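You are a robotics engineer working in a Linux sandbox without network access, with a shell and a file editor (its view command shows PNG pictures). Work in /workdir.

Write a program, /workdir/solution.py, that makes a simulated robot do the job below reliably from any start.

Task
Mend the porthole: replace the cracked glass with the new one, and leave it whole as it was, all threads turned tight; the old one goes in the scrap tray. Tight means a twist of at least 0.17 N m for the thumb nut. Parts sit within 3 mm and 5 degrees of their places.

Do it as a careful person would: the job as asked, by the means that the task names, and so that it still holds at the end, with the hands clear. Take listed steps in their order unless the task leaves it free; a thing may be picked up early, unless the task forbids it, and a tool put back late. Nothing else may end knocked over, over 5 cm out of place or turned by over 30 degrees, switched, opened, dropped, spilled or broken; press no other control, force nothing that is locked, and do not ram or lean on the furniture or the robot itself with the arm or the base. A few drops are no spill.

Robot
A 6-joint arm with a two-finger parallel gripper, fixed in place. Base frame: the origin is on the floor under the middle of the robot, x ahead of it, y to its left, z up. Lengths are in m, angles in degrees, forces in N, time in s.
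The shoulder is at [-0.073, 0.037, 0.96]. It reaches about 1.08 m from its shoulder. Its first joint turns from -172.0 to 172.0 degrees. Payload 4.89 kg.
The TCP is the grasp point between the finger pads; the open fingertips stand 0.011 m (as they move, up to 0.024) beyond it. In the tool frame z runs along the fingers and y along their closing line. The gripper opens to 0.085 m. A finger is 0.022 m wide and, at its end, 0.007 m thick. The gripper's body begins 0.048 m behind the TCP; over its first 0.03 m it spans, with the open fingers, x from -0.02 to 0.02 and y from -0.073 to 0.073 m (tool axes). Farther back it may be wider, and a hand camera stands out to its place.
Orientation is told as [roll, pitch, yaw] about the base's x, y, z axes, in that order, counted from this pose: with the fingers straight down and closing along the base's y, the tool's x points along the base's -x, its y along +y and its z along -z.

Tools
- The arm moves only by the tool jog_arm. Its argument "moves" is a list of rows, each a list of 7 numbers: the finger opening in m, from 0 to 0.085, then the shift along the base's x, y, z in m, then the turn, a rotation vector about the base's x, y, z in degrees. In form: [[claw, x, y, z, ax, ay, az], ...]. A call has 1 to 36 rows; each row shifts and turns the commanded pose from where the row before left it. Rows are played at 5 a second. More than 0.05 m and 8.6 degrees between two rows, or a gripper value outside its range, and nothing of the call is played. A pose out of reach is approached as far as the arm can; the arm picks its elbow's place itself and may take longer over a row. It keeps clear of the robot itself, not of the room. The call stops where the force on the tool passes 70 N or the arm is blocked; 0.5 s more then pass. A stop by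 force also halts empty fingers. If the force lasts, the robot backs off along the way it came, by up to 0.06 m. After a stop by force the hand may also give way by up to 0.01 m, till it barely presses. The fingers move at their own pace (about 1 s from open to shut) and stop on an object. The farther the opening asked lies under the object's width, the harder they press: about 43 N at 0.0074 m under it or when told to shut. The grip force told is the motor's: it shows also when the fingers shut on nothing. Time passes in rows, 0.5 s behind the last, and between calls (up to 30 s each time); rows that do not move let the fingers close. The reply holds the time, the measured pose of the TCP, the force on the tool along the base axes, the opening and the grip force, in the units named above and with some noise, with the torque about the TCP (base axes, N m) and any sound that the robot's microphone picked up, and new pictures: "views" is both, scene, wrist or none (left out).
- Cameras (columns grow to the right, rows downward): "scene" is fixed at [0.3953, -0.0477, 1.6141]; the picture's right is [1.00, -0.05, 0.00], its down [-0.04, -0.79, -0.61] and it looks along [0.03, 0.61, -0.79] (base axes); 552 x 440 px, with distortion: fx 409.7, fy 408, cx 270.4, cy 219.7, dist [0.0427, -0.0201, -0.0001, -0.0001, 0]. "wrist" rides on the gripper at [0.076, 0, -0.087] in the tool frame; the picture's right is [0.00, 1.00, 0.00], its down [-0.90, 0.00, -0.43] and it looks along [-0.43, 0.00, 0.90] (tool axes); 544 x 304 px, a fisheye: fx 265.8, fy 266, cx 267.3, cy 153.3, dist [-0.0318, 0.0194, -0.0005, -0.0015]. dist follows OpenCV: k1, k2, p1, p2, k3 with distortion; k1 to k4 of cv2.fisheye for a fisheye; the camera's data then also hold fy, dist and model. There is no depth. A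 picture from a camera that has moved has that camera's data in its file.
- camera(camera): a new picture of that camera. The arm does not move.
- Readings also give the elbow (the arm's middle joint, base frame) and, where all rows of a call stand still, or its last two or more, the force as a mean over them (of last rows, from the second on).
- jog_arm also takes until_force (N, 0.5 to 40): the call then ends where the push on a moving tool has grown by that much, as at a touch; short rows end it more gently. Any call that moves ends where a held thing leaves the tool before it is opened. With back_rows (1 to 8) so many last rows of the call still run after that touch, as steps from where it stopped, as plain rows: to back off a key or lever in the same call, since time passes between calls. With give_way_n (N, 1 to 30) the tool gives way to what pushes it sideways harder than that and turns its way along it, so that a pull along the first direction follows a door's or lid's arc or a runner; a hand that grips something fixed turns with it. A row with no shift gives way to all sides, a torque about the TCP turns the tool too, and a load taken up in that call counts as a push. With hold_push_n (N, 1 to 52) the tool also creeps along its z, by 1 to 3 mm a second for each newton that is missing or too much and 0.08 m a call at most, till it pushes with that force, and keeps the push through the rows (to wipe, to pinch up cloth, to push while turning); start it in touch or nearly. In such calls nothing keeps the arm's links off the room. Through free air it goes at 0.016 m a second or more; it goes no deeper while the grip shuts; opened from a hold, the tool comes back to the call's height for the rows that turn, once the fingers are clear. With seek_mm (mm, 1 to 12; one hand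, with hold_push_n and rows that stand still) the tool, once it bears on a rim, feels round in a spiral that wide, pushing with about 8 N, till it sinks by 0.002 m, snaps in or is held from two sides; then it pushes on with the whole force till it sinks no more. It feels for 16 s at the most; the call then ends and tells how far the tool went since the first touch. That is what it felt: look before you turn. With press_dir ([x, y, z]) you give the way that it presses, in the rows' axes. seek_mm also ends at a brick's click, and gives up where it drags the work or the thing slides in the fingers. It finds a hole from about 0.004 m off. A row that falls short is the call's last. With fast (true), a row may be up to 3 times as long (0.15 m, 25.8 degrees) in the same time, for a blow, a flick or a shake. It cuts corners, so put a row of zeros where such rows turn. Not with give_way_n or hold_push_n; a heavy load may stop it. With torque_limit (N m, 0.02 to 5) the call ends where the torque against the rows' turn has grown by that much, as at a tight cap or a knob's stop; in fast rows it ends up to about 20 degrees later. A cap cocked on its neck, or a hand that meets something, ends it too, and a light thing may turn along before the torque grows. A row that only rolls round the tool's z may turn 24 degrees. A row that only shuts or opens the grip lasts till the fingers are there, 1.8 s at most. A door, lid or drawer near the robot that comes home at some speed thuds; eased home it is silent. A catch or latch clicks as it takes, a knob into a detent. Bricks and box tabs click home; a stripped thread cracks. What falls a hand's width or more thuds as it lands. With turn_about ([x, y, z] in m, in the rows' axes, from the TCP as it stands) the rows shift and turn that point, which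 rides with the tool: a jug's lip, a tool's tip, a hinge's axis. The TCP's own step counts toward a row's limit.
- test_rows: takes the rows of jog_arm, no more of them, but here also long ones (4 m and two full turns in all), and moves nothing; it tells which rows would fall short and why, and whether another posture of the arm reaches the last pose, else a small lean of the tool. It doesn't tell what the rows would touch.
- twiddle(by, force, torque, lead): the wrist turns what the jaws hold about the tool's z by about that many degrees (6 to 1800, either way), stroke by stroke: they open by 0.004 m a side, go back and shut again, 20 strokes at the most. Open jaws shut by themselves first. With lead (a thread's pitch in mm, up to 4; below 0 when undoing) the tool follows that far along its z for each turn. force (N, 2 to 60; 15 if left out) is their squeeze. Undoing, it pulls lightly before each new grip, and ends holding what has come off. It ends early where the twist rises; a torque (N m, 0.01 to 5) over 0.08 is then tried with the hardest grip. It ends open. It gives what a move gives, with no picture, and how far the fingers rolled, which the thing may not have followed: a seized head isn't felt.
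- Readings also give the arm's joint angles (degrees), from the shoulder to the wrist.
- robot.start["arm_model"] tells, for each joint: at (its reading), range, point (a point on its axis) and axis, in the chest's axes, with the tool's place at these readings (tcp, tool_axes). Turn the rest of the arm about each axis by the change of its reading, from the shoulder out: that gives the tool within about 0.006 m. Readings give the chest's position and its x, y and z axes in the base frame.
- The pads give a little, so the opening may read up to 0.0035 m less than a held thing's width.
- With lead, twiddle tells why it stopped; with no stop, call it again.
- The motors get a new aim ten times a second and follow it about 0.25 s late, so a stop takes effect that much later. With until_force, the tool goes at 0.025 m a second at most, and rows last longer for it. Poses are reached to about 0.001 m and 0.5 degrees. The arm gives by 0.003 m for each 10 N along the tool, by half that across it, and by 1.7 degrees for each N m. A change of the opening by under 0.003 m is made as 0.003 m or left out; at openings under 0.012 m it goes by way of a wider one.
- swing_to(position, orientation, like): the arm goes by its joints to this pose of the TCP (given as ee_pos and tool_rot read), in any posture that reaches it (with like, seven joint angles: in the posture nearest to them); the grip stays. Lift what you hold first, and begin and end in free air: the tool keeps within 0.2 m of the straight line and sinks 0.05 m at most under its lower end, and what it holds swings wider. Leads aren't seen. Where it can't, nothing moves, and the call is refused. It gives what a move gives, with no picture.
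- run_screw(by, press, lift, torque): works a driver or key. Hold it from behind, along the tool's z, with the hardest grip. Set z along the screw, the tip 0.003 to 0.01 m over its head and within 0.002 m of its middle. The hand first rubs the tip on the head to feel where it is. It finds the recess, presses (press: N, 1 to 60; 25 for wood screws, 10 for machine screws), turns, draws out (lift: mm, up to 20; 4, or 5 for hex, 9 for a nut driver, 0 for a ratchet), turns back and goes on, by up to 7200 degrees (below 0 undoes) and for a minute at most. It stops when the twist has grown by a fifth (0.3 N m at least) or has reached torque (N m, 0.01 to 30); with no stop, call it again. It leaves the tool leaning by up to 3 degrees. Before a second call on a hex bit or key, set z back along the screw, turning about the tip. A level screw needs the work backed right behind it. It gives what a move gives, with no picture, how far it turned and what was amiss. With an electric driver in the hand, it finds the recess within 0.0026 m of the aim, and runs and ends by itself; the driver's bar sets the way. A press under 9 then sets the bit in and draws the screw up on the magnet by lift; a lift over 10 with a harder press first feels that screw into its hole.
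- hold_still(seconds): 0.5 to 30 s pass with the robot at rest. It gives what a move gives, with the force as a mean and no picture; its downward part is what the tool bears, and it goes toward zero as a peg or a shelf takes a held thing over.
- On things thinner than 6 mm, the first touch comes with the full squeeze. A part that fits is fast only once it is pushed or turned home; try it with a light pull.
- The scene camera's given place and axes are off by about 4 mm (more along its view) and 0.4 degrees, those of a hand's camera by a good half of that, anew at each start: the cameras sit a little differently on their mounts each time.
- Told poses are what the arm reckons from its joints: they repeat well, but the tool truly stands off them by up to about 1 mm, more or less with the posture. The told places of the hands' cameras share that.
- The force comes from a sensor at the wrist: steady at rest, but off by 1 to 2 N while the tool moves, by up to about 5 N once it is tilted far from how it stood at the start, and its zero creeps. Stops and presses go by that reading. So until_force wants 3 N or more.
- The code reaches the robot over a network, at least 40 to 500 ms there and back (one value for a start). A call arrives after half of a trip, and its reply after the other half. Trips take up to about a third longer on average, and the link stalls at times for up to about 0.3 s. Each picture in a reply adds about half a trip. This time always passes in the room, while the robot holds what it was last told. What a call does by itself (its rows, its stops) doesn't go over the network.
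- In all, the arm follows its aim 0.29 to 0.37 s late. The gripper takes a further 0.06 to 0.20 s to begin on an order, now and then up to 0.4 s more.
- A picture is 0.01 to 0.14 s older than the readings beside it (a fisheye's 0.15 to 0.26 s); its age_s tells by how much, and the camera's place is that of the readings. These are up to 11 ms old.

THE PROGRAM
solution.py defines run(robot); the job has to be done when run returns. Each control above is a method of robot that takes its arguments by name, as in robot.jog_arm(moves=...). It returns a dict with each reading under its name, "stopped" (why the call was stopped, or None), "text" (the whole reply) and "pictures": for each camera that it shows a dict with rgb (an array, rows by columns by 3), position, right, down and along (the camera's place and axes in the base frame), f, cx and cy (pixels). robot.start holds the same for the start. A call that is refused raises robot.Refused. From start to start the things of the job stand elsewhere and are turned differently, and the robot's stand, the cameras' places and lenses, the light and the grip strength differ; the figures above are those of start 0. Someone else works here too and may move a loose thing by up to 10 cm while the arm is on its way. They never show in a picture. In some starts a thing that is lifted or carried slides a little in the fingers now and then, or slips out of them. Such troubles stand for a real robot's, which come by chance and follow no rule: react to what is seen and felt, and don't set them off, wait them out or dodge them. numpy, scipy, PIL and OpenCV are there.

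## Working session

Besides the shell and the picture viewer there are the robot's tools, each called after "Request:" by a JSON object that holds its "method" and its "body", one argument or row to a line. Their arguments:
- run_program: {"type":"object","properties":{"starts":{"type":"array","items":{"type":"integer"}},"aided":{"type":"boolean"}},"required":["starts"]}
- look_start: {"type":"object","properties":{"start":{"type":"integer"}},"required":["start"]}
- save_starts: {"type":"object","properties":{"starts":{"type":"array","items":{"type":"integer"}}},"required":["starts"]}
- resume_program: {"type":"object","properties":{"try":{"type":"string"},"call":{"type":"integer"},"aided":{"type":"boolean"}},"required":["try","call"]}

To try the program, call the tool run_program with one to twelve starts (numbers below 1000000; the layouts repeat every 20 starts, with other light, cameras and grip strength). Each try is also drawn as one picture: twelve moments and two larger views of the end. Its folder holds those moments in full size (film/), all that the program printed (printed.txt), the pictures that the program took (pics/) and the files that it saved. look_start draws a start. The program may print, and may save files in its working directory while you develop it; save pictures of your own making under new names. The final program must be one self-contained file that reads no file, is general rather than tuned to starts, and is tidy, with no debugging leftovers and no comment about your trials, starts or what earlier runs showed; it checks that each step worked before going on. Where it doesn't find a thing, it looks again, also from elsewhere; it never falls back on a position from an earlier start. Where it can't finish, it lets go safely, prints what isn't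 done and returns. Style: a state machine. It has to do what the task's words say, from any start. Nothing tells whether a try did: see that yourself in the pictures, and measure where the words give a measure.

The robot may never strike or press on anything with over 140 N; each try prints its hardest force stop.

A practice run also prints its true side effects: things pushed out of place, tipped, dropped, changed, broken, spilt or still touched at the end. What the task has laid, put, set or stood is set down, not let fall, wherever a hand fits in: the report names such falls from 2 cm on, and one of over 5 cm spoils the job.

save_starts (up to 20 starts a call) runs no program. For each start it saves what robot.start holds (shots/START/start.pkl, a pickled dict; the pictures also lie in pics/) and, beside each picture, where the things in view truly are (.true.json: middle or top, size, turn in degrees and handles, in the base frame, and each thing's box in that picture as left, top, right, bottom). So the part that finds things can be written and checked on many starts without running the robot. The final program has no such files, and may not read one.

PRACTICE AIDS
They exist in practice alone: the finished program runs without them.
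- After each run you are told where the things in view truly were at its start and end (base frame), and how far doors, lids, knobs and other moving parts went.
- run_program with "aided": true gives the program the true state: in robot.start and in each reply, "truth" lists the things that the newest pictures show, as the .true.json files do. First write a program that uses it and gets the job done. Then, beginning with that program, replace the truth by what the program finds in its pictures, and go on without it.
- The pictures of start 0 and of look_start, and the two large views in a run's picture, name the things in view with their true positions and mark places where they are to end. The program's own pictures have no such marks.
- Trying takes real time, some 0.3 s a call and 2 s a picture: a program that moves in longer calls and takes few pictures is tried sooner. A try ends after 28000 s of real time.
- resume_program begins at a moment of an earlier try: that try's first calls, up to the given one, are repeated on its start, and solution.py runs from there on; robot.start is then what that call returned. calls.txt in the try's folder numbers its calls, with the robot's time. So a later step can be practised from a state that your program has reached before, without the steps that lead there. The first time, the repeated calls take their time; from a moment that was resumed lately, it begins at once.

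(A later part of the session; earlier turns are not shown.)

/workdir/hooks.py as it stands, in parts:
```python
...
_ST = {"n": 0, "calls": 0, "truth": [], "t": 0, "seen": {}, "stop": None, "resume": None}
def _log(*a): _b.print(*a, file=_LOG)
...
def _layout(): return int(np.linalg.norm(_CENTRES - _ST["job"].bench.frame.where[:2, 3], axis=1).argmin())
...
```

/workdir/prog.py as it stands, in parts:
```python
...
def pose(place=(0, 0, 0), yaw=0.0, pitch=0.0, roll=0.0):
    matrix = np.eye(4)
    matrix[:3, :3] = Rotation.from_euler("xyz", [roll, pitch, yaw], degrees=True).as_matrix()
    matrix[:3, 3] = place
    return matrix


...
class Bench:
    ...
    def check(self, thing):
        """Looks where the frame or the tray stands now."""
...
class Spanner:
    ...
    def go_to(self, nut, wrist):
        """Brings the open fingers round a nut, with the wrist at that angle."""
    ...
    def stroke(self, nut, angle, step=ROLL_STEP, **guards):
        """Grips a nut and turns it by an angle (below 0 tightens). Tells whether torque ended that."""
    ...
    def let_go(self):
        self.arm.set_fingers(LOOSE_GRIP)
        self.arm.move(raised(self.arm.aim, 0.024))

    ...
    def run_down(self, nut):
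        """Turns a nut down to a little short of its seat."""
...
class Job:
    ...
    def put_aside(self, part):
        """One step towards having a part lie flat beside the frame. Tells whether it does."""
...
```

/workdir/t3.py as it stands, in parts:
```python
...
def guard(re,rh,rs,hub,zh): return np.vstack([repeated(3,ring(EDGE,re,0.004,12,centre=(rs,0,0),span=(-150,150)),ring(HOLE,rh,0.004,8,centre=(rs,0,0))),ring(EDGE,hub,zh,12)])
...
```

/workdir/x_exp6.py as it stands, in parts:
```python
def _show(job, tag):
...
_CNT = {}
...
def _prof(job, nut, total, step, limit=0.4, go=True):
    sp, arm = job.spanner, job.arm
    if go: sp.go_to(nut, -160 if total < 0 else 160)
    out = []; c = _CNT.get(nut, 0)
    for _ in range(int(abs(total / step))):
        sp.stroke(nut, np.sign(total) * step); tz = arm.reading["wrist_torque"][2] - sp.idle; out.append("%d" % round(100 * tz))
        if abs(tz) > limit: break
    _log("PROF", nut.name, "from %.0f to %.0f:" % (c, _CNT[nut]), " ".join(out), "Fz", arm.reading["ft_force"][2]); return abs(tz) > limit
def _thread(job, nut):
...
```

```bash
cd /workdir; cat src/b_things.py src/c_arm.py
```

```text
# ---------------------------------------------------------------------------------------------
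# The things of the job. Each has its origin in the middle of its underside. Its marks are what
# the cameras look for; its blocks are convex lumps that the hand has to keep clear of.
# ---------------------------------------------------------------------------------------------
TABLE = 0.74
STUD_CIRCLE = 0.047
STUD_TOP = 0.069
LUG = (STUD_CIRCLE, 0, 0)


def drum(radius, low, high, centre=(0, 0, 0)):
    return np.array([polar(radius, angle, z) + centre
                     for z in (low, high) for angle in range(0, 360, 30)])


def around(times, *blocks):
    return [apply(pose(yaw=360 * i / times), block) for block in blocks for i in range(times)]


def hoop(inner, outer, height):
    return around(12, np.array([polar(radius, angle, z) for radius in (inner, outer)
                                for angle in (-16, 16) for z in (0, height)]))


def glass_rim(z, side):
    """The near half of the upper rim shines, and so does the far half of the lower one, which
    refraction lifts to half height."""
    marks = ring(RIDGE, 0.0254, z, 40)
    marks[:, 6:9] = marks[:, 9:12] = side * 0.98 * marks[:, :3] * (1, 1, 0) / 0.0254 + 0.19 * UP
    return marks


class Thing:
    """Something on the table. It looks the same in as many turns about z as it has folds."""
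    belly = 0.0     # depth of what may cling to its underside

    def __init__(self, name):
        self.name = name
        self.where = None


class Frame(Thing):
    folds = 1
    marks = np.vstack([ring(EDGE, 0.0706, 0.0288, 72), ring(BRASS, 0.063, 0.028, 18),
                       repeated(4, line(EDGE, (0.0845, -0.07, 0.0184), (0.0845, 0.07, 0.0184), 16),
                                ring(WOOD, 0.009, 0.02, 3, centre=(0.068, 0.068, 0)))])
    blocks = [box((-0.085, 0.085), (-0.085, 0.085), (0, 0.02)), drum(0.072, 0, 0.028),
              *hoop(0.027, 0.031, 0.032), *around(3, drum(0.003, 0, STUD_TOP, LUG))]
    assembled = np.vstack([marks, ring(EDGE, 0.0076, 0.076, 12),
                           repeated(3, ring(HOLE, 0.0033, 0.074, 10, centre=LUG))])


class Tray(Thing):
    folds = 2
    floor = 0.004
    marks = repeated(2, line(EDGE, (0.06, -0.05, 0.031), (0.06, 0.05, 0.031), 12),
                     line(EDGE, (-0.045, 0.065, 0.031), (0.045, 0.065, 0.031), 12),
                     ring(RED, 0.047, 0.02, 8, span=(0, 180)))
    blocks = [box((-0.06, 0.06), (-0.065, 0.065), (0, floor)),
              *around(2, box((0.056, 0.06), (-0.065, 0.065), (0, 0.032)),
                      box((-0.06, 0.06), (0.061, 0.065), (0, 0.032)))]


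class Board(Thing):
    folds = 4
    marks = repeated(4, line(EDGE, (0.115, -0.105, 0.009), (0.115, 0.105, 0.009), 12),
                     line(EDGE, (0.109, -0.1, 0.009), (0.109, 0.1, 0.009), 11),
                     line(GREY, (0.097, -0.1, 0.01), (0.097, 0.1, 0.01), 5))
    blocks = [box((-0.115, 0.115), (-0.115, 0.115), (0, 0.01))]


class Part(Thing):
    """A part of the porthole. It is taken across its width with the TCP at grip, and belongs at
    seat in the axes of its holder. While it is fitted there, it goes where the holder goes."""
    folds = 0       # a round part has none
    waist = 0.005   # height of its middle
    steepest = 50   # the most that it may lean when it lies loose
    sure = 0.6      # agreement at which a find needs no second opinion
    core = np.zeros((0, 3))     # points well inside it, where nothing else can be

    def __init__(self, name, holder, seat, fitted=True):
        super().__init__(name)
        self.holder, self.seat, self.fitted = holder, seat, fitted
        self.corners = np.vstack(self.blocks)
        self.attempts = 0       # how often in a row it could not be taken


class Nut(Part):
    radius, width, opening, squeeze, grip = 0.0125, 0.0245, 0.036, 0.016, (0, 0, 0.031)
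    waist, steepest = 0.0095, 180
    marks = np.vstack([ring(EDGE, 0.0121, 0.014, 24, wall=True), ring(HOLE, 0.0031, 0.014, 12),
                       ring(BRASS, 0.008, 0.014, 8), ring(BRASS, 0.0122, waist, 8, face=0),
                       ring(EDGE, 0.0121, 0.0055, 24, face=-1, wall=True),
                       ring(EDGE, 0.0068, 0, 12, face=-1), ring(HOLE, 0.003, 0, 12, face=-1),
                       ring(BRASS, 0.0095, 0.005, 8, face=-1)])
    blocks = [drum(0.0125, 0.005, 0.014), drum(0.007, 0, 0.005)]
    core = ring(BRASS, 0.0075, waist, 8)[:, :3]


class Guard(Part):
    radius, width, opening, squeeze, grip = 0.056, 0.0157, 0.030, 0.006, (0, 0, 0.037)
    folds = 3
    marks = np.vstack([ring(EDGE, 0.0077, 0.02, 12), ring(GREY, 0.004, 0.02, 4),
                       repeated(3, ring(EDGE, 0.0089, 0.004, 12, centre=LUG, span=(-155, 155)),
                                ring(HOLE, 0.0033, 0.004, 6, centre=LUG),
                                ring(GREY, 0.006, 0.004, 5, centre=LUG),
                                line(GREY, (0.012, 0, 0.012), (0.036, 0, 0.004), 3))])
    blocks = [drum(0.008, 0.006, 0.02),
              *around(3, drum(0.009, 0, 0.004, LUG),
                      box((0.008, 0.024), (-0.002, 0.002), (0.008, 0.013)),
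                      box((0.024, 0.04), (-0.002, 0.002), (0.003, 0.008)))]


class Bezel(Part):
    radius, width, opening, squeeze, grip = 0.056, 0.060, 0.072, 0.050, (0.002, 0, 0.021)
    folds = 3
    belly = 0.008
    marks = np.vstack([ring(EDGE, 0.0199, 0.009, 30), ring(BRASS, 0.025, 0.009, 12),
                       repeated(3, ring(EDGE, 0.0295, 0.009, 10, span=(16, 104)),
                                ring(EDGE, 0.0088, 0.009, 10, centre=LUG, span=(-130, 130)),
                                ring(HOLE, 0.0035, 0.009, 6, centre=LUG),
                                line(EDGE, (0.031, 0.0061, 0.009), (0.04, 0.0061, 0.009), 2),
                                line(EDGE, (0.031, -0.0061, 0.009), (0.04, -0.0061, 0.009), 2),
                                ring(BRASS, 0.006, 0.009, 3, centre=LUG))])
    blocks = [*hoop(0.02, 0.03, 0.009),
              *around(3, drum(0.009, 0, 0.009, LUG), box((0.03, 0.04), (-0.006, 0.006), (0, 0.009)))]


class Gasket(Part):
    radius, width, opening, squeeze, grip = 0.029, 0.058, 0.070, 0.053, (0, 0, 0.0218)
    marks = np.vstack([ring(EDGE, 0.0288, 0.008, 36, wall=True), ring(EDGE, 0.021, 0.008, 30),
                       ring(RED, 0.025, 0.008, 16)])
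    blocks = hoop(0.021, 0.029, 0.008)


class Glass(Part):
    radius, width, opening, squeeze, grip = 0.026, 0.0518, 0.066, 0.043, (0, 0, 0.029)
    sure = 0.7
    marks = np.vstack([glass_rim(0.0163, 1), glass_rim(0.0075, -1)])
    blocks = [drum(0.026, 0, 0.016)]


class Relief:
    """The heights of the table and of some things on it, on a grid of millimetres."""
    SIZE = 1600
    CORNER = np.array([-0.3, -0.5])

    def __init__(self, things):
        self.grid = np.full((self.SIZE, self.SIZE), TABLE, np.float32)
        self.blocks = [apply(thing.where, block) for thing in things if thing.where is not None
                       for block in thing.blocks]
        for block in sorted(self.blocks, key=lambda corners: corners[:, 2].max()):
            hull = cv2.convexHull(self.cells(block).astype(np.int32))
            cv2.fillConvexPoly(self.grid, hull, float(block[:, 2].max()))

    def solid(self):
        """The space that the things fill, in layers of cubes of two millimetres."""
        solid = np.zeros((50, self.SIZE // 2, self.SIZE // 2), np.uint8)
        for block in self.blocks:
            hull = cv2.convexHull(self.cells(block).astype(np.int32) // 2)
            for layer in solid[self.layers(block).min():self.layers(block).max() + 1]:
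                cv2.fillConvexPoly(layer, hull, 1)
        return solid

    @staticmethod
    def layers(points):
        return np.clip((points[..., 2] - TABLE) * 500 - 0.25, 0, 49).astype(int)

    def inside(self, points):
        cells = self.cells(points) // 2
        return self.solid[self.layers(points), cells[..., 1], cells[..., 0]] > 0

    def cells(self, points):
        return np.clip((points[..., :2] - self.CORNER) * 1000 + 0.5, 0, self.SIZE - 1).astype(int)

    def height(self, points):
        cells = self.cells(points)
        return self.grid[cells[..., 1], cells[..., 0]]

    def clearance(self, points):
        return (points[..., 2] - self.height(points)).min(-1)

    def highest(self, place, radius):
        """The greatest height within a radius of a place."""
        column, row = self.cells(place)
        reach = int(1000 * radius)
        rows, columns = np.ogrid[-reach:reach + 1, -reach:reach + 1]
        patch = self.grid[row - reach:row + reach + 1, column - reach:column + reach + 1]
        return float(patch[np.hypot(rows, columns) <= reach].max())


def placed(points, poses):
    """Up to sixty of the points, at each of many poses."""
    points = points[::1 + len(points) // 60]
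    return points @ poses[:, :3, :3].transpose(0, 2, 1) + poses[:, None, :3, 3]


def strewn(centre, radius, count, leans=0.0):
    """Random poses on the table within a radius of a centre, leaning by the given angles."""
    reach, angle = radius * np.sqrt(RANDOM.random(count)), RANDOM.uniform(0, 2 * np.pi, count)
    spins = RANDOM.uniform(0, 360, (2, count))
    poses = np.tile(pose((0, 0, TABLE)), (count, 1, 1))
    angles = np.c_[spins[0], np.broadcast_to(leans, count), spins[1]]
    poses[:, :3, :3] = Rotation.from_euler("zyz", angles, degrees=True).as_matrix()
    poses[:, :2, 3] = centre[:2] + np.c_[reach * np.cos(angle), reach * np.sin(angle)]
    return poses


def fallen(part, centre, radius, count, relief):
    """Random poses in which a part might have come to rest on the relief."""
    if isinstance(part, Nut):
        leans = RANDOM.choice([0, 0, 180, 180, 42, 90, -1, -1], count)
        leans = np.where(leans < 0, np.degrees(np.arccos(RANDOM.uniform(-1, 1, count))), leans)
    else:
        leans = np.abs(RANDOM.normal(0, 18, count)) * (RANDOM.random(count) < 0.6)
    poses = strewn(centre, radius, count, leans)
    for batch in batches(poses):
        batch[:, 2, 3] -= relief.clearance(placed(part.corners, batch))
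    poses[:, 2, 3] += part.belly * RANDOM.integers(2, size=count)
    return poses


# ---------------------------------------------------------------------------------------------
# The arm
# ---------------------------------------------------------------------------------------------
WIDE = 0.085
WRIST_LIMIT = 166
ROLL_STEP = 23.8


class Mishap(Exception):
    """A step went wrong in a way that a new attempt may put right."""


class Dropped(Mishap):
    """The held part left the fingers."""


class Cramped(Mishap):
    """There is no room for the hand."""


def raised(matrix, height):
    return pose((0, 0, height)) @ matrix


def bearing(place):
    return np.degrees(np.arctan2(place[1], place[0]))


def between(start, end, turn, count):
    """Poses that lead in equal steps from start to end while turning so far about the upright."""
    leans = [Rotation.from_matrix((matrix @ pose(yaw=-yaw_of(matrix)))[:3, :3]).as_rotvec()
             for matrix in (start, end)]
    return [nudged(pose(start[:3, 3] + (end - start)[:3, 3] * part, yaw_of(start) + turn * part),
                   np.r_[0, 0, 0, leans[0] + (leans[1] - leans[0]) * part])
            for part in np.arange(1, count + 1) / count]


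def hand_points(opening):
    """Points that fill the fingers, the gripper's body and its camera, in the hand's axes."""
    body = [box((-0.02, 0.02), (-0.073, 0.073), (0.048, 0.078)),
            box((-0.04, 0.04), (-0.06, 0.06), (0.078, 0.14)),
            box((-0.06, 0.06), (-0.06, 0.06), (0.14, 0.3)),
            box((-0.1, -0.04), (-0.03, 0.03), (0.075, 0.11))]
    points = []
    for block in finger_blocks(opening) + body:
        shares = box(*[np.linspace(0, 1, count) for count in (6, 6, 6)])
        weights = np.abs(1 - shares[:, None] - box((0, 1), (0, 1), (0, 1))).prod(-1)
        points.append(weights @ block)
    return np.vstack(points)


class Arm:
    """Moves the hand, and keeps track of its aim, the pose that was last commanded."""

    def __init__(self, robot):
        self.robot = robot
        self.reading = robot.start
        self.opening = WIDE
        self.aim = self.hand
        self.mount = np.linalg.inv(self.hand) @ told_camera(self.reading["pictures"]["wrist"])

    @property
    def hand(self):
        return pose(self.reading["ee_pos"], *self.reading["tool_rot"][::-1])

    @property
    def wrist(self):
        return self.reading["joint angles"][6]

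    @property
    def width(self):
        return self.reading["width"]

    def heading(self, place):
        """The yaw at which the wrist is in the middle of its range when the hand is at a place."""
        return self.reading["joint angles"][0] + wrap(bearing(place) - bearing(self.reading["ee_pos"]))

    def turn_to(self, goal):
        """The turn about the upright that reaches a pose within the wrist's range."""
        now = self.reading["joint angles"][0] - self.wrist
        now += wrap(yaw_of(self.aim) - now)
        middle = self.heading(goal[:3, 3])
        return middle + wrap(yaw_of(goal) - middle) - now

    def rows(self, goals, step, swing=8.3):
        start, turned, path = self.aim, 0.0, [self.aim]
        for goal in goals:
            turn = self.turn_to(goal) - turned
            lean = np.degrees(np.linalg.norm(goal[:3, 2] - start[:3, 2]))
            count = max(np.linalg.norm((goal - start)[:3, 3]) / step, (abs(turn) + 1.2 * lean) / swing)
            path += between(start, goal, turn, max(1, int(np.ceil(count))))
            start, turned = goal, turned + turn
        path = np.array(path)
        shifts = np.diff(np.round(path[:, :3, 3], 4), axis=0)
        turns = Rotation.from_matrix(path[1:, :3, :3] @ path[:-1, :3, :3].transpose(0, 2, 1))
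        return np.c_[np.full(len(shifts), self.opening), shifts, turns.as_rotvec(degrees=True)].tolist()

    def still(self, count=1):
        return [[self.opening, 0, 0, 0, 0, 0, 0]] * count

    def play(self, rows, views="none", **guards):
        """Plays rows, and tells whether a guard on force or torque ended them early."""
        for first in range(0, len(rows), 36):
            last = first + 36 >= len(rows)
            self.reading = self.robot.jog_arm(moves=rows[first:first + 36],
                                              views=views if last else "none", **guards)
            stopped = self.reading["stopped"]
            short = "out of reach" in self.reading["text"]
            for row in rows[first:first + 36]:
                self.aim = nudged(self.aim, np.r_[row[1:4], np.radians(row[4:])])
            if stopped or short:
                self.aim = self.hand
            if stopped and "left the tool" in stopped:
                raise Dropped("the held part slipped out of the fingers")
            if short or (stopped and not guards):
                raise Mishap("a move fell short: " + (stopped or "out of reach"))
            if stopped:
                return True
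        return False

    def trim_aim(self):
        """In free air, what lasts of the gap between aim and hand is an error of the aim."""
        turn = Rotation.from_matrix(self.hand[:3, :3] @ self.aim[:3, :3].T).as_rotvec()
        gap = np.r_[(self.hand - self.aim)[:3, 3], turn]
        self.aim = nudged(self.aim, gap * (1 if np.linalg.norm(gap[:3]) > 0.0015 else 0.3))

    def move(self, *goals, step=0.04):
        self.play(self.rows(goals, step))
        self.trim_aim()

    def feel(self, goal, force, step=0.002):
        """Moves slowly, and tells whether something resisted with that force on the way."""
        return self.play(self.rows([goal], step), until_force=force)

    def reaches(self, *goals):
        rows = self.rows(goals, 0.3, 30)
        return "fall short" not in self.robot.test_rows(moves=rows)["text"]

    def set_fingers(self, opening):
        self.opening = opening
        self.play(self.still())

    def roll_rows(self, angle, step=ROLL_STEP, rise=0.0):
        count = max(1, int(np.ceil(abs(angle) / step)))
        rises = np.diff(np.round(np.linspace(0, rise, count + 1), 4))
        return [[self.opening, 0, 0, float(up), 0, 0, angle / count] for up in rises]

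    def roll_wrist(self, angle):
        """Turns the upright hand on the spot till the wrist joint stands at that angle."""
        self.play(self.roll_rows(self.wrist - angle))

    def look(self, *goals):
        """The wrist camera's view after the hand has come to rest at the last of the goals."""
        self.play((self.rows(goals, 0.04) if goals else []) + self.still(2), views="wrist")
        self.trim_aim()
        return View(self.reading["pictures"]["wrist"], self.hand, self.mount, self.width)
```

```bash
cd /workdir; sed -n 1,26p x_exp6.py > x_exp7.py; cat >> x_exp7.py <<'EOF'
    handler.held, nut.fitted = None, True
    spanner.run_down(nut); spanner.let_go(); bench.check(bench.frame)
def _after(name, fn):
    f = getattr(Job, name)
    def g(self):
        r = f(self)
        if r is None or r.__name__ != name: r = fn(self) or r
        return r
    g.__name__ = name; setattr(Job, name, g)
# mode: (glass, guard turn, order, swap)
_MODE = {0: ("new", 0, (1, 2, 0), 0), 1: ("new", 0, (2, 0, 1), 0), 2: ("new", 0, (0, 1, 2), 1), 6: ("new", 120, (0, 1, 2), 0), 9: ("old", 120, (0, 1, 2), 0), 11: ("old", 0, (0, 1, 2), 0),
         12: ("new", 0, (1, 0, 2), 0), 13: ("new", 0, (2, 1, 0), 1), 10: ("new", 120, (1, 2, 0), 0), 7: ("old", 120, (1, 2, 0), 0), 15: ("new", 0, (0, 2, 1), 0), 19: ("old", 0, (2, 1, 0), 1)}
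def _m(): return _MODE[_ST.setdefault("lay", _layout())]
def _old(j):
    b = j.bench
    if _m()[0] == "old":
        while not j.put_aside(b.old_glass): pass
        b.new_glass, b.old_glass = b.old_glass, b.new_glass
        return j.fit_new_glass
_after("remove_bezel", _old)
def _prep(j):
    b = j.bench
    if _ST.get("prep"): return
    _ST["prep"] = 1; _log("PROF MODE", _m())
    b.guard.seat = b.guard.seat @ pose(yaw=_m()[1])
    if _m()[3]: b.nuts[0].seat, b.nuts[1].seat, b.nuts[2].seat = b.nuts[1].seat, b.nuts[2].seat, b.nuts[0].seat
_after("fit_bezel", _prep)
def _ft(self, f=Job.find_tray): _m(); return f(self)
_ft.__name__ = "find_tray"; Job.find_tray = _ft
def _back(job, nut, to):
    sp = job.spanner
    while _CNT[nut] > to + 3:
        sp.go_to(nut, 160); sp.stroke(nut, min(320, _CNT[nut] - to)); sp.let_go()
def fit_nuts(job):
    nuts = [job.bench.nuts[i] for i in _m()[2]]; sp = job.spanner
    done = _ST.setdefault("done", [])
    for nut in nuts:
        if nut in done: continue
        if not nut.fitted: _thread(job, nut)
        _prof(job, nut, -260, 5, limit=0.22); sp.let_go(); _show(job, "lone")
        sp.turns_out[nut] = 0.0; _back(job, nut, 1700); done.append(nut)
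    for nut in nuts:
        sp.go_to(nut, -160); sp.stroke(nut, -320); sp.let_go()
    for total in (-80, -20, -20, -15, -15, -15, -15, -15, -15):
        for nut in nuts: _prof(job, nut, total, 5, limit=9); sp.let_go()
        _show(job, "round")
    for nut in nuts:
        sp.go_to(nut, 0); _prof(job, nut, 40, 5, limit=9, go=False); sp.let_go()
Job.fit_nuts = fit_nuts
TIME_LIMIT = 1500
EOF
sed -n 20,32p x_exp7.py; cat build.sh
```

```text
        sp.stroke(nut, np.sign(total) * step); tz = arm.reading["wrist_torque"][2] - sp.idle; out.append("%d" % round(100 * tz))
        if abs(tz) > limit: break
    _log("PROF", nut.name, "from %.0f to %.0f:" % (c, _CNT[nut]), " ".join(out), "Fz", arm.reading["ft_force"][2]); return abs(tz) > limit
def _thread(job, nut):
    arm, bench, handler, spanner = job.arm, job.bench, job.handler, job.spanner
    bench.look_at(nut); handler.take(nut)
    start = raised(nut.seat, THREAD * PITCH)
    handler.held, nut.fitted = None, True
    spanner.run_down(nut); spanner.let_go(); bench.check(bench.frame)
def _after(name, fn):
    f = getattr(Job, name)
    def g(self):
        r = f(self)
cd /workdir; cat src/*.py > prog.py; cat prog.py hooks.py $1 > solution.py; python3 -c "import ast;ast.parse(open('solution.py').read())"; python3 -m pyflakes prog.py 2>/dev/null; wc -l prog.py
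```

```bash
cd /workdir; cat src/d_find.py
```

```text
# ---------------------------------------------------------------------------------------------
# Knowing where things are
# ---------------------------------------------------------------------------------------------
HOVER = 0.12        # height of the TCP over the table at which the fingers clear the porthole
LIKELY = 0.42       # agreement below which a find is no find
CELL = 0.004        # step of the map of the table
LOOM = 2.2          # how steeply an unknown thing is taken to rise from its outline
ALL_ROUND = (-135, -45, 45, 135)


def pulled_in(place, limit):
    """The place, brought nearer to the robot if it lies beyond that distance."""
    scale = min(1.0, limit / np.linalg.norm(place[:2]))
    return np.array([place[0] * scale, place[1] * scale, place[2]])


def depth_inside(region):
    """For each cell of the table's map, how far it lies inside a region."""
    padded = np.pad(region, 1).astype(np.uint8)
    return CELL * cv2.distanceTransform(padded, cv2.DIST_L2, 5)[1:-1, 1:-1]


def turned_like(where, model, folds):
    """Of the poses in which a thing looks the same, the one that is nearest to a model pose."""
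    if not folds:
        axis = where[:3, 2]
        return pose(where[:3, 3], bearing(axis) if abs(axis[2]) < 0.9999 else 0, tilt_of(where))
    options = [where @ pose(yaw=360 * i / folds) for i in range(folds)]
    return max(options, key=lambda option: option[:3, 0] @ model[:3, 0])


class Bench:
    """The things on the table, and the ways of finding them with the cameras."""

    def __init__(self, arm):
        self.arm = arm
        self.frame, self.tray, self.board = Frame("frame"), Tray("scrap tray"), Board("board")
        frame = self.frame
        self.old_glass = Glass("cracked glass", frame, pose((0, 0, 0.028)))
        self.new_glass = Glass("new glass", frame, self.old_glass.seat, fitted=False)
        self.gasket = Gasket("gasket", frame, pose((0, 0, 0.039)))
        self.bezel = Bezel("bezel", frame, pose((0, 0, 0.047)))
        self.guard = Guard("guard", frame, pose((0, 0, 0.056)))
        self.nuts = [Nut(name + " nut", frame, pose(polar(STUD_CIRCLE, 120 * i, 0.06)))
                     for i, name in enumerate(("first", "second", "third"))]
        self.parts = [self.old_glass, self.new_glass, self.gasket, self.bezel, self.guard, *self.nuts]
        self.spots = self.bare = self.unknown = None
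        self.surveys = 0
        self.album = []     # views of the frame with nothing astray on it, and the hand's poses

    def relief(self, *without):
        things = [self.frame, self.tray, self.board, *self.parts]
        return Relief([thing for thing in things if thing not in without])

    def place(self, thing, where):
        thing.where = where
        for part in self.parts:
            if part.fitted and part.holder is thing:
                part.where = where @ part.seat

    def travel(self, goal):
        """The poses by which the empty hand gets to a goal over the top of everything."""
        aim = self.arm.aim
        if apart(aim, goal) < 0.004 and abs(self.arm.turn_to(goal)) < 3:
            return [goal]
        ends = [raised(end, max(0.0, TABLE + HOVER - end[2, 3])) for end in (aim, goal)]
        return [*[end for end, own in zip(ends, (aim, goal)) if end[2, 3] > own[2, 3]], goal]

    def headroom(self, points):
        """How far points are above the things on the table that are no part of the job."""
        if self.unknown is None:
            return points[..., 2] - TABLE
        cells = np.round((points[..., :2] - self.spots[0, 0, :2]) / CELL).astype(int)
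        cells = np.clip(cells, 0, len(self.unknown) - 1)
        return points[..., 2] - self.unknown[cells[..., 1], cells[..., 0]]

    def view_from(self, place, yaw, pitch=0.0):
        limit = 0.92 - 0.3 * max(0.0, place[2] - 0.9) - 0.004 * pitch
        hand = pose(pulled_in(place, limit), yaw, pitch)
        hand = raised(hand, max(0.0, -self.headroom(apply(hand, hand_points(WIDE))).min()))
        return self.arm.look(*self.travel(hand))

    def views_of(self, place, height, turns):
        """Views from over a place, with the camera swung round it by each of the turns."""
        self.arm.opening = WIDE
        spot = np.r_[place[:2], max(TABLE + HOVER - 0.02, place[2] + height)]
        middle = self.arm.heading(spot)
        turns = sorted(turns, reverse=bool(self.arm.wrist < 0))
        return [self.view_from(spot, middle + turn) for turn in turns]

    def overviews(self, centre):
        """Three views from high up along the table, from a little elsewhere each time."""
        self.arm.opening = WIDE
        middle = np.r_[centre[:2], TABLE + 0.28] - polar(0.03, 137.5 * self.surveys)
        self.surveys += 1
        sides = sorted((-0.2, 0.0, 0.2), reverse=bool(self.arm.aim[1, 3] > centre[1]))
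        return [self.view_from(middle + (0, side, 0), 0, 18) for side in sides]

    def spot(self, thing, views, centre, radius):
        """The best fit of the frame, the tray or the board within a radius of a centre."""
        seeds = strewn(centre, radius, int(3000 + 150000 * radius ** 2))
        where, score = search(thing.marks, seeds, views, 2 * LEVEL)[0]
        if thing.where is not None:
            where = turned_like(where, thing.where, 4 if thing is self.frame else thing.folds)
        return where, score

    def follow(self, thing, views, least=0.0):
        """Finds the frame, the tray or the board anew in views of its place, and tells whether
        that worked. A shift of less than least is put down to the views."""
        for radius in (0.01, 0.14):
            where, score = self.spot(thing, views, thing.where[:3, 3], radius)
            if score > LIKELY:
                if apart(where, thing.where) >= least:
                    self.place(thing, where)
                return True
        return False

    def check(self, thing):
        """Looks where the frame or the tray stands now."""
        self.arm.opening = WIDE
        for _ in range(3):
            before = thing.where
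            height = HOVER if thing is self.frame else 0.17
            yaw = yaw_of(before) if thing is self.frame else self.arm.heading(before[:3, 3])
            view = self.view_from(before[:3, 3] + height * UP, yaw)
            if not self.follow(thing, [view]):
                self.survey()
            elif apart(before, thing.where) < 0.01:
                return
        raise Mishap("the %s is not to be found" % thing.name)

    def discover(self):
        """Finds the frame roughly: in the scene picture, else by looking round with the hand."""
        centre = np.array([0.5, 0.2, TABLE])
        scene = View(self.arm.robot.camera(camera="scene")["pictures"]["scene"])
        where, score = self.spot(self.frame, [scene], centre, 0.7)
        for angle in (35, 70, 0, -35, -70):
            if score > LIKELY:
                break
            place = polar(0.7, angle, TABLE + 0.3)
            where, score = self.spot(self.frame, [self.view_from(place, angle, 18)], place, 0.35)
        if score <= LIKELY:
            raise Mishap("the porthole is not to be found")
        self.place(self.frame, where)

    def calibrate(self):
        """Views the whole porthole from four sides. That tells which way it faces, and how the
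        wrist camera really sits on the hand."""
        place = self.frame.where[:3, 3]
        far = self.views_of(place, 0.2, (0,))
        where, score = search(Frame.marks, strewn(place, 0.03, 5000), far, LEVEL + UPRIGHT)[0]
        if score < LIKELY:
            raise Mishap("the porthole is not where it seemed to be")
        self.arm.mount = raised(self.arm.mount, TABLE - where[2, 3])
        self.place(self.frame, raised(where, TABLE - where[2, 3]))
        views = far + self.views_of(self.frame.where[:3, 3], HOVER, ALL_ROUND)
        spreads = np.r_[[0.003] * 3, [0.006] * 3, 0.003, 0.003, 0.03]

        def fitted(marks, start):
            def place(x):
                for view in views:
                    view.camera = view.hand @ nudged(self.arm.mount, x[:6])
                return nudged(start, np.r_[x[6:8], 0, 0, 0, x[8]])
            x = adjust(marks, place, views, spreads, (7, 6, 5, 4, 3, 2, 2, 1.5, 1.5))
            return place(x), nudged(self.arm.mount, x[:6])

        where = fitted(Frame.marks, self.frame.where)[0]
        holes = Frame.assembled[Frame.assembled[:, 12] == HOLE]
        where = max((where @ pose(yaw=90 * i) for i in range(4)),
                    key=lambda option: agreement(holes, option, views))
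        where, mount = fitted(Frame.assembled, where)
        if min(agreement(marks, where, views) for marks in (Frame.marks, holes)) < LIKELY:
            raise Mishap("the views of the porthole do not agree")
        self.arm.mount = mount
        self.place(self.frame, where)
        self.remember(views[1:])

    def remember(self, views):
        self.album = [(view, np.linalg.inv(self.frame.where) @ view.hand) for view in views]

    def changes(self):
        """Views that show only what is new on the frame; brass is hard to make out on brass."""
        self.arm.opening = WIDE
        return [self.arm.look(*self.travel(self.frame.where @ hand)).against(earlier)
                for earlier, hand in self.album]

    def survey(self):
        """Looks over the table for the frame, the tray, the board and the bare cloth between."""
        centre = self.frame.where[:3, 3]
        views = self.overviews(centre)
        for thing in (self.frame, self.tray, self.board):
            if thing.where is None or not self.follow(thing, views):
                where, score = self.spot(thing, views, centre, 0.45)
                if score > LIKELY:
                    self.place(thing, where)
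        steps = np.arange(-0.44, 0.44, CELL)
        self.spots = np.dstack(np.meshgrid(centre[0] + steps, centre[1] + steps, TABLE))
        green = [np.nan_to_num(view.share(GREEN, self.spots)) for view in views]
        self.bare = cv2.medianBlur((np.max(green, axis=0) > 0.5).astype(np.uint8), 3) > 0
        known = self.bare | (self.relief().height(self.spots) > TABLE + 0.001)
        self.unknown = TABLE + np.minimum(LOOM * depth_inside(~known), 0.24)
        return views

    def free_spots(self, part, room):
        """Places on the bare table with that much room round them, nearest to the part first."""
        free = self.bare & (self.relief(part).height(self.spots) < TABLE + 0.001)
        roomy = (depth_inside(free) > room) & (np.linalg.norm(self.spots[..., :2], axis=2) < 0.88)
        spots = self.spots[::2, ::2][roomy[::2, ::2]]
        return spots[np.argsort(np.linalg.norm(spots - part.where[:3, 3], axis=1))]

    def candidates(self, part, views, centre, radius):
        """Fits of a loose part within a radius of a centre, best first. It has to rest on
        something, and cannot be where something else is."""
        relief = self.relief(part)
        twins = [other.where[:3, 3] for other in self.parts if type(other) is type(part)
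                 and other is not part and other.where is not None]

        def plausible(poses):
            corners, places = placed(part.corners, poses), poses[:, :3, 3]
            possible = ((corners[..., 2].min(1) > TABLE - 0.004)
                        & (np.linalg.norm(places[:, :2] - centre[:2], axis=1) < radius + 0.01)
                        & (poses[:, 2, 2] >= np.cos(np.radians(part.steepest + 0.1)) - 1e-3)
                        & ~relief.inside(placed(part.core, poses)).any(1))
            for twin in twins:
                possible &= np.linalg.norm(places - twin, axis=1) > 0.9 * part.radius
            afloat = np.maximum(relief.clearance(corners) - part.belly - 0.004, 0)
            strange = self.headroom(places) < -0.05
            return possible * np.where(strange, 0.6, 1) / (1 + (afloat / 0.01) ** 2)

        seeds = fallen(part, centre, radius, int(min(20000 + 3e6 * radius ** 2, 90000)), relief)
        if part.where is not None:
            seeds = np.vstack([seeds, scattered(part.where[None], 500, FREE)])
        found = search(part.marks, seeds, views, FREE, plausible, 0.005 + radius / 10)
        fits = [self.levelled(part, fit, views, relief) for fit in found]
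        fits = [(where, score * plausible(where[None])[0]) for where, score in fits]
        return sorted(fits, key=lambda fit: -fit[1])

    @staticmethod
    def levelled(part, fit, views, relief):
        """The fit with the part lying flat, unless the views speak for a tilt. On even ground a
        nut cannot lean just a little."""
        where, score = fit
        middle = part.corners.mean(0)
        flat = pose(yaw=yaw_of(where)) if where[2, 2] > 0 else pose(pitch=180)
        flat[:3, 3] = apply(where, middle) - flat[:3, :3] @ middle
        flat, flat_score = refine(part.marks, flat, views, FREE * (1, 1, 1, 1e-3, 1e-3, 1))
        even = np.ptp(relief.height(apply(flat, part.corners))) < 0.002
        doubt = 0.25 if isinstance(part, Nut) and even and abs(where[2, 2]) > 0.9 else 0.05
        return (flat, flat_score) if flat_score > score - doubt else fit

    def examine(self, part, place):
        """The best fit of a part in close views of a place."""
        fit = self.candidates(part, self.views_of(place, 0.1, (-50, 50)), place, 0.035)[0]
        found = fit[0][:3, 3]
        if fit[1] > LIKELY and np.linalg.norm((found - place)[:2]) > 0.02:
            fit = self.candidates(part, self.views_of(found, 0.1, (-50, 50)), found, 0.02)[0]
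        return fit

    def sightings(self, part):
        """Fits of a loose part in a widening search: where it was last, on the frame, round the
        last place, and anywhere on the table."""
        middle, tried = self.frame.where[:3, 3], []

        def closer_looks(fits):
            for place in (where[:3, 3] for where, _ in fits):
                if all(np.linalg.norm(place - other) > 0.015 for other in tried):
                    tried.append(place)
                    yield self.examine(part, place)

        if part.where is not None:
            last = part.where[:3, 3]
            yield self.examine(part, last)
            if isinstance(part, Nut) and apart(part.where, self.frame.where) < 0.15:
                where, score = self.candidates(part, self.changes(), middle, 0.11)[0]
                yield where, score / 0.6
            views = self.views_of(last, 0.19, (-90, 0, 90))
            yield from closer_looks(self.candidates(part, views, last, 0.16)[:4])
        yield from closer_looks(self.candidates(part, self.survey(), middle, 0.42))

    def locate(self, part):
        """Searches for a loose part till it is found for sure, or takes the best likely find."""
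        where, best = None, 0.0
        for fit in self.sightings(part):
            if fit[1] > best:
                where, best = fit
            if best > part.sure:
                break
        if best < part.sure - 0.18:
            raise Mishap("the %s is not to be found" % part.name)
        part.where = turned_like(where, part.where, part.folds)

    def look_at(self, part):
        """Brings the part's place up to date. A loose nut may turn out to be on its stud."""
        if part.fitted:
            self.check(part.holder)
            return
        self.locate(part)
        if isinstance(part, Nut):
            off = np.linalg.inv(self.frame.where @ part.seat) @ part.where
            part.fitted = bool(np.linalg.norm(off[:2, 3]) < 0.003 and -0.003 < off[2, 3] < 0.012
                               and tilt_of(off) < 12)

    def lies_aside(self, part):
        """Whether the part lies flat, neither on the frame nor in the tray."""
        ground = Relief([self.frame, self.tray]).height(part.where[:3, 3])
        return not part.fitted and tilt_of(part.where) < 5 and ground < TABLE + 0.001

    def gasket_clings(self):
        """Whether the bezel, lying flat, has the gasket under it."""
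        place = self.bezel.where[:3, 3]
        return place[2] - self.relief(self.bezel, self.gasket).highest(place, 0.025) > Bezel.belly / 2

    def confirm_seat(self, part):
        """Checks by sight that a part that was just set on the frame sits in its seat."""
        views = self.views_of(self.frame.where[:3, 3], HOVER, ALL_ROUND)
        if not self.follow(self.frame, views):
            raise Mishap("the frame is not where it was")
        seat = self.frame.where @ part.seat
        where, score = refine(part.marks, seat, views, FREE)
        off = np.linalg.inv(seat) @ where
        if score < LIKELY or np.linalg.norm(off[:3, 3]) > 0.003 or tilt_of(off) > 4:
            raise Mishap("the %s does not sit right" % part.name)
        part.fitted, part.where = True, seat
        self.remember(views)
```

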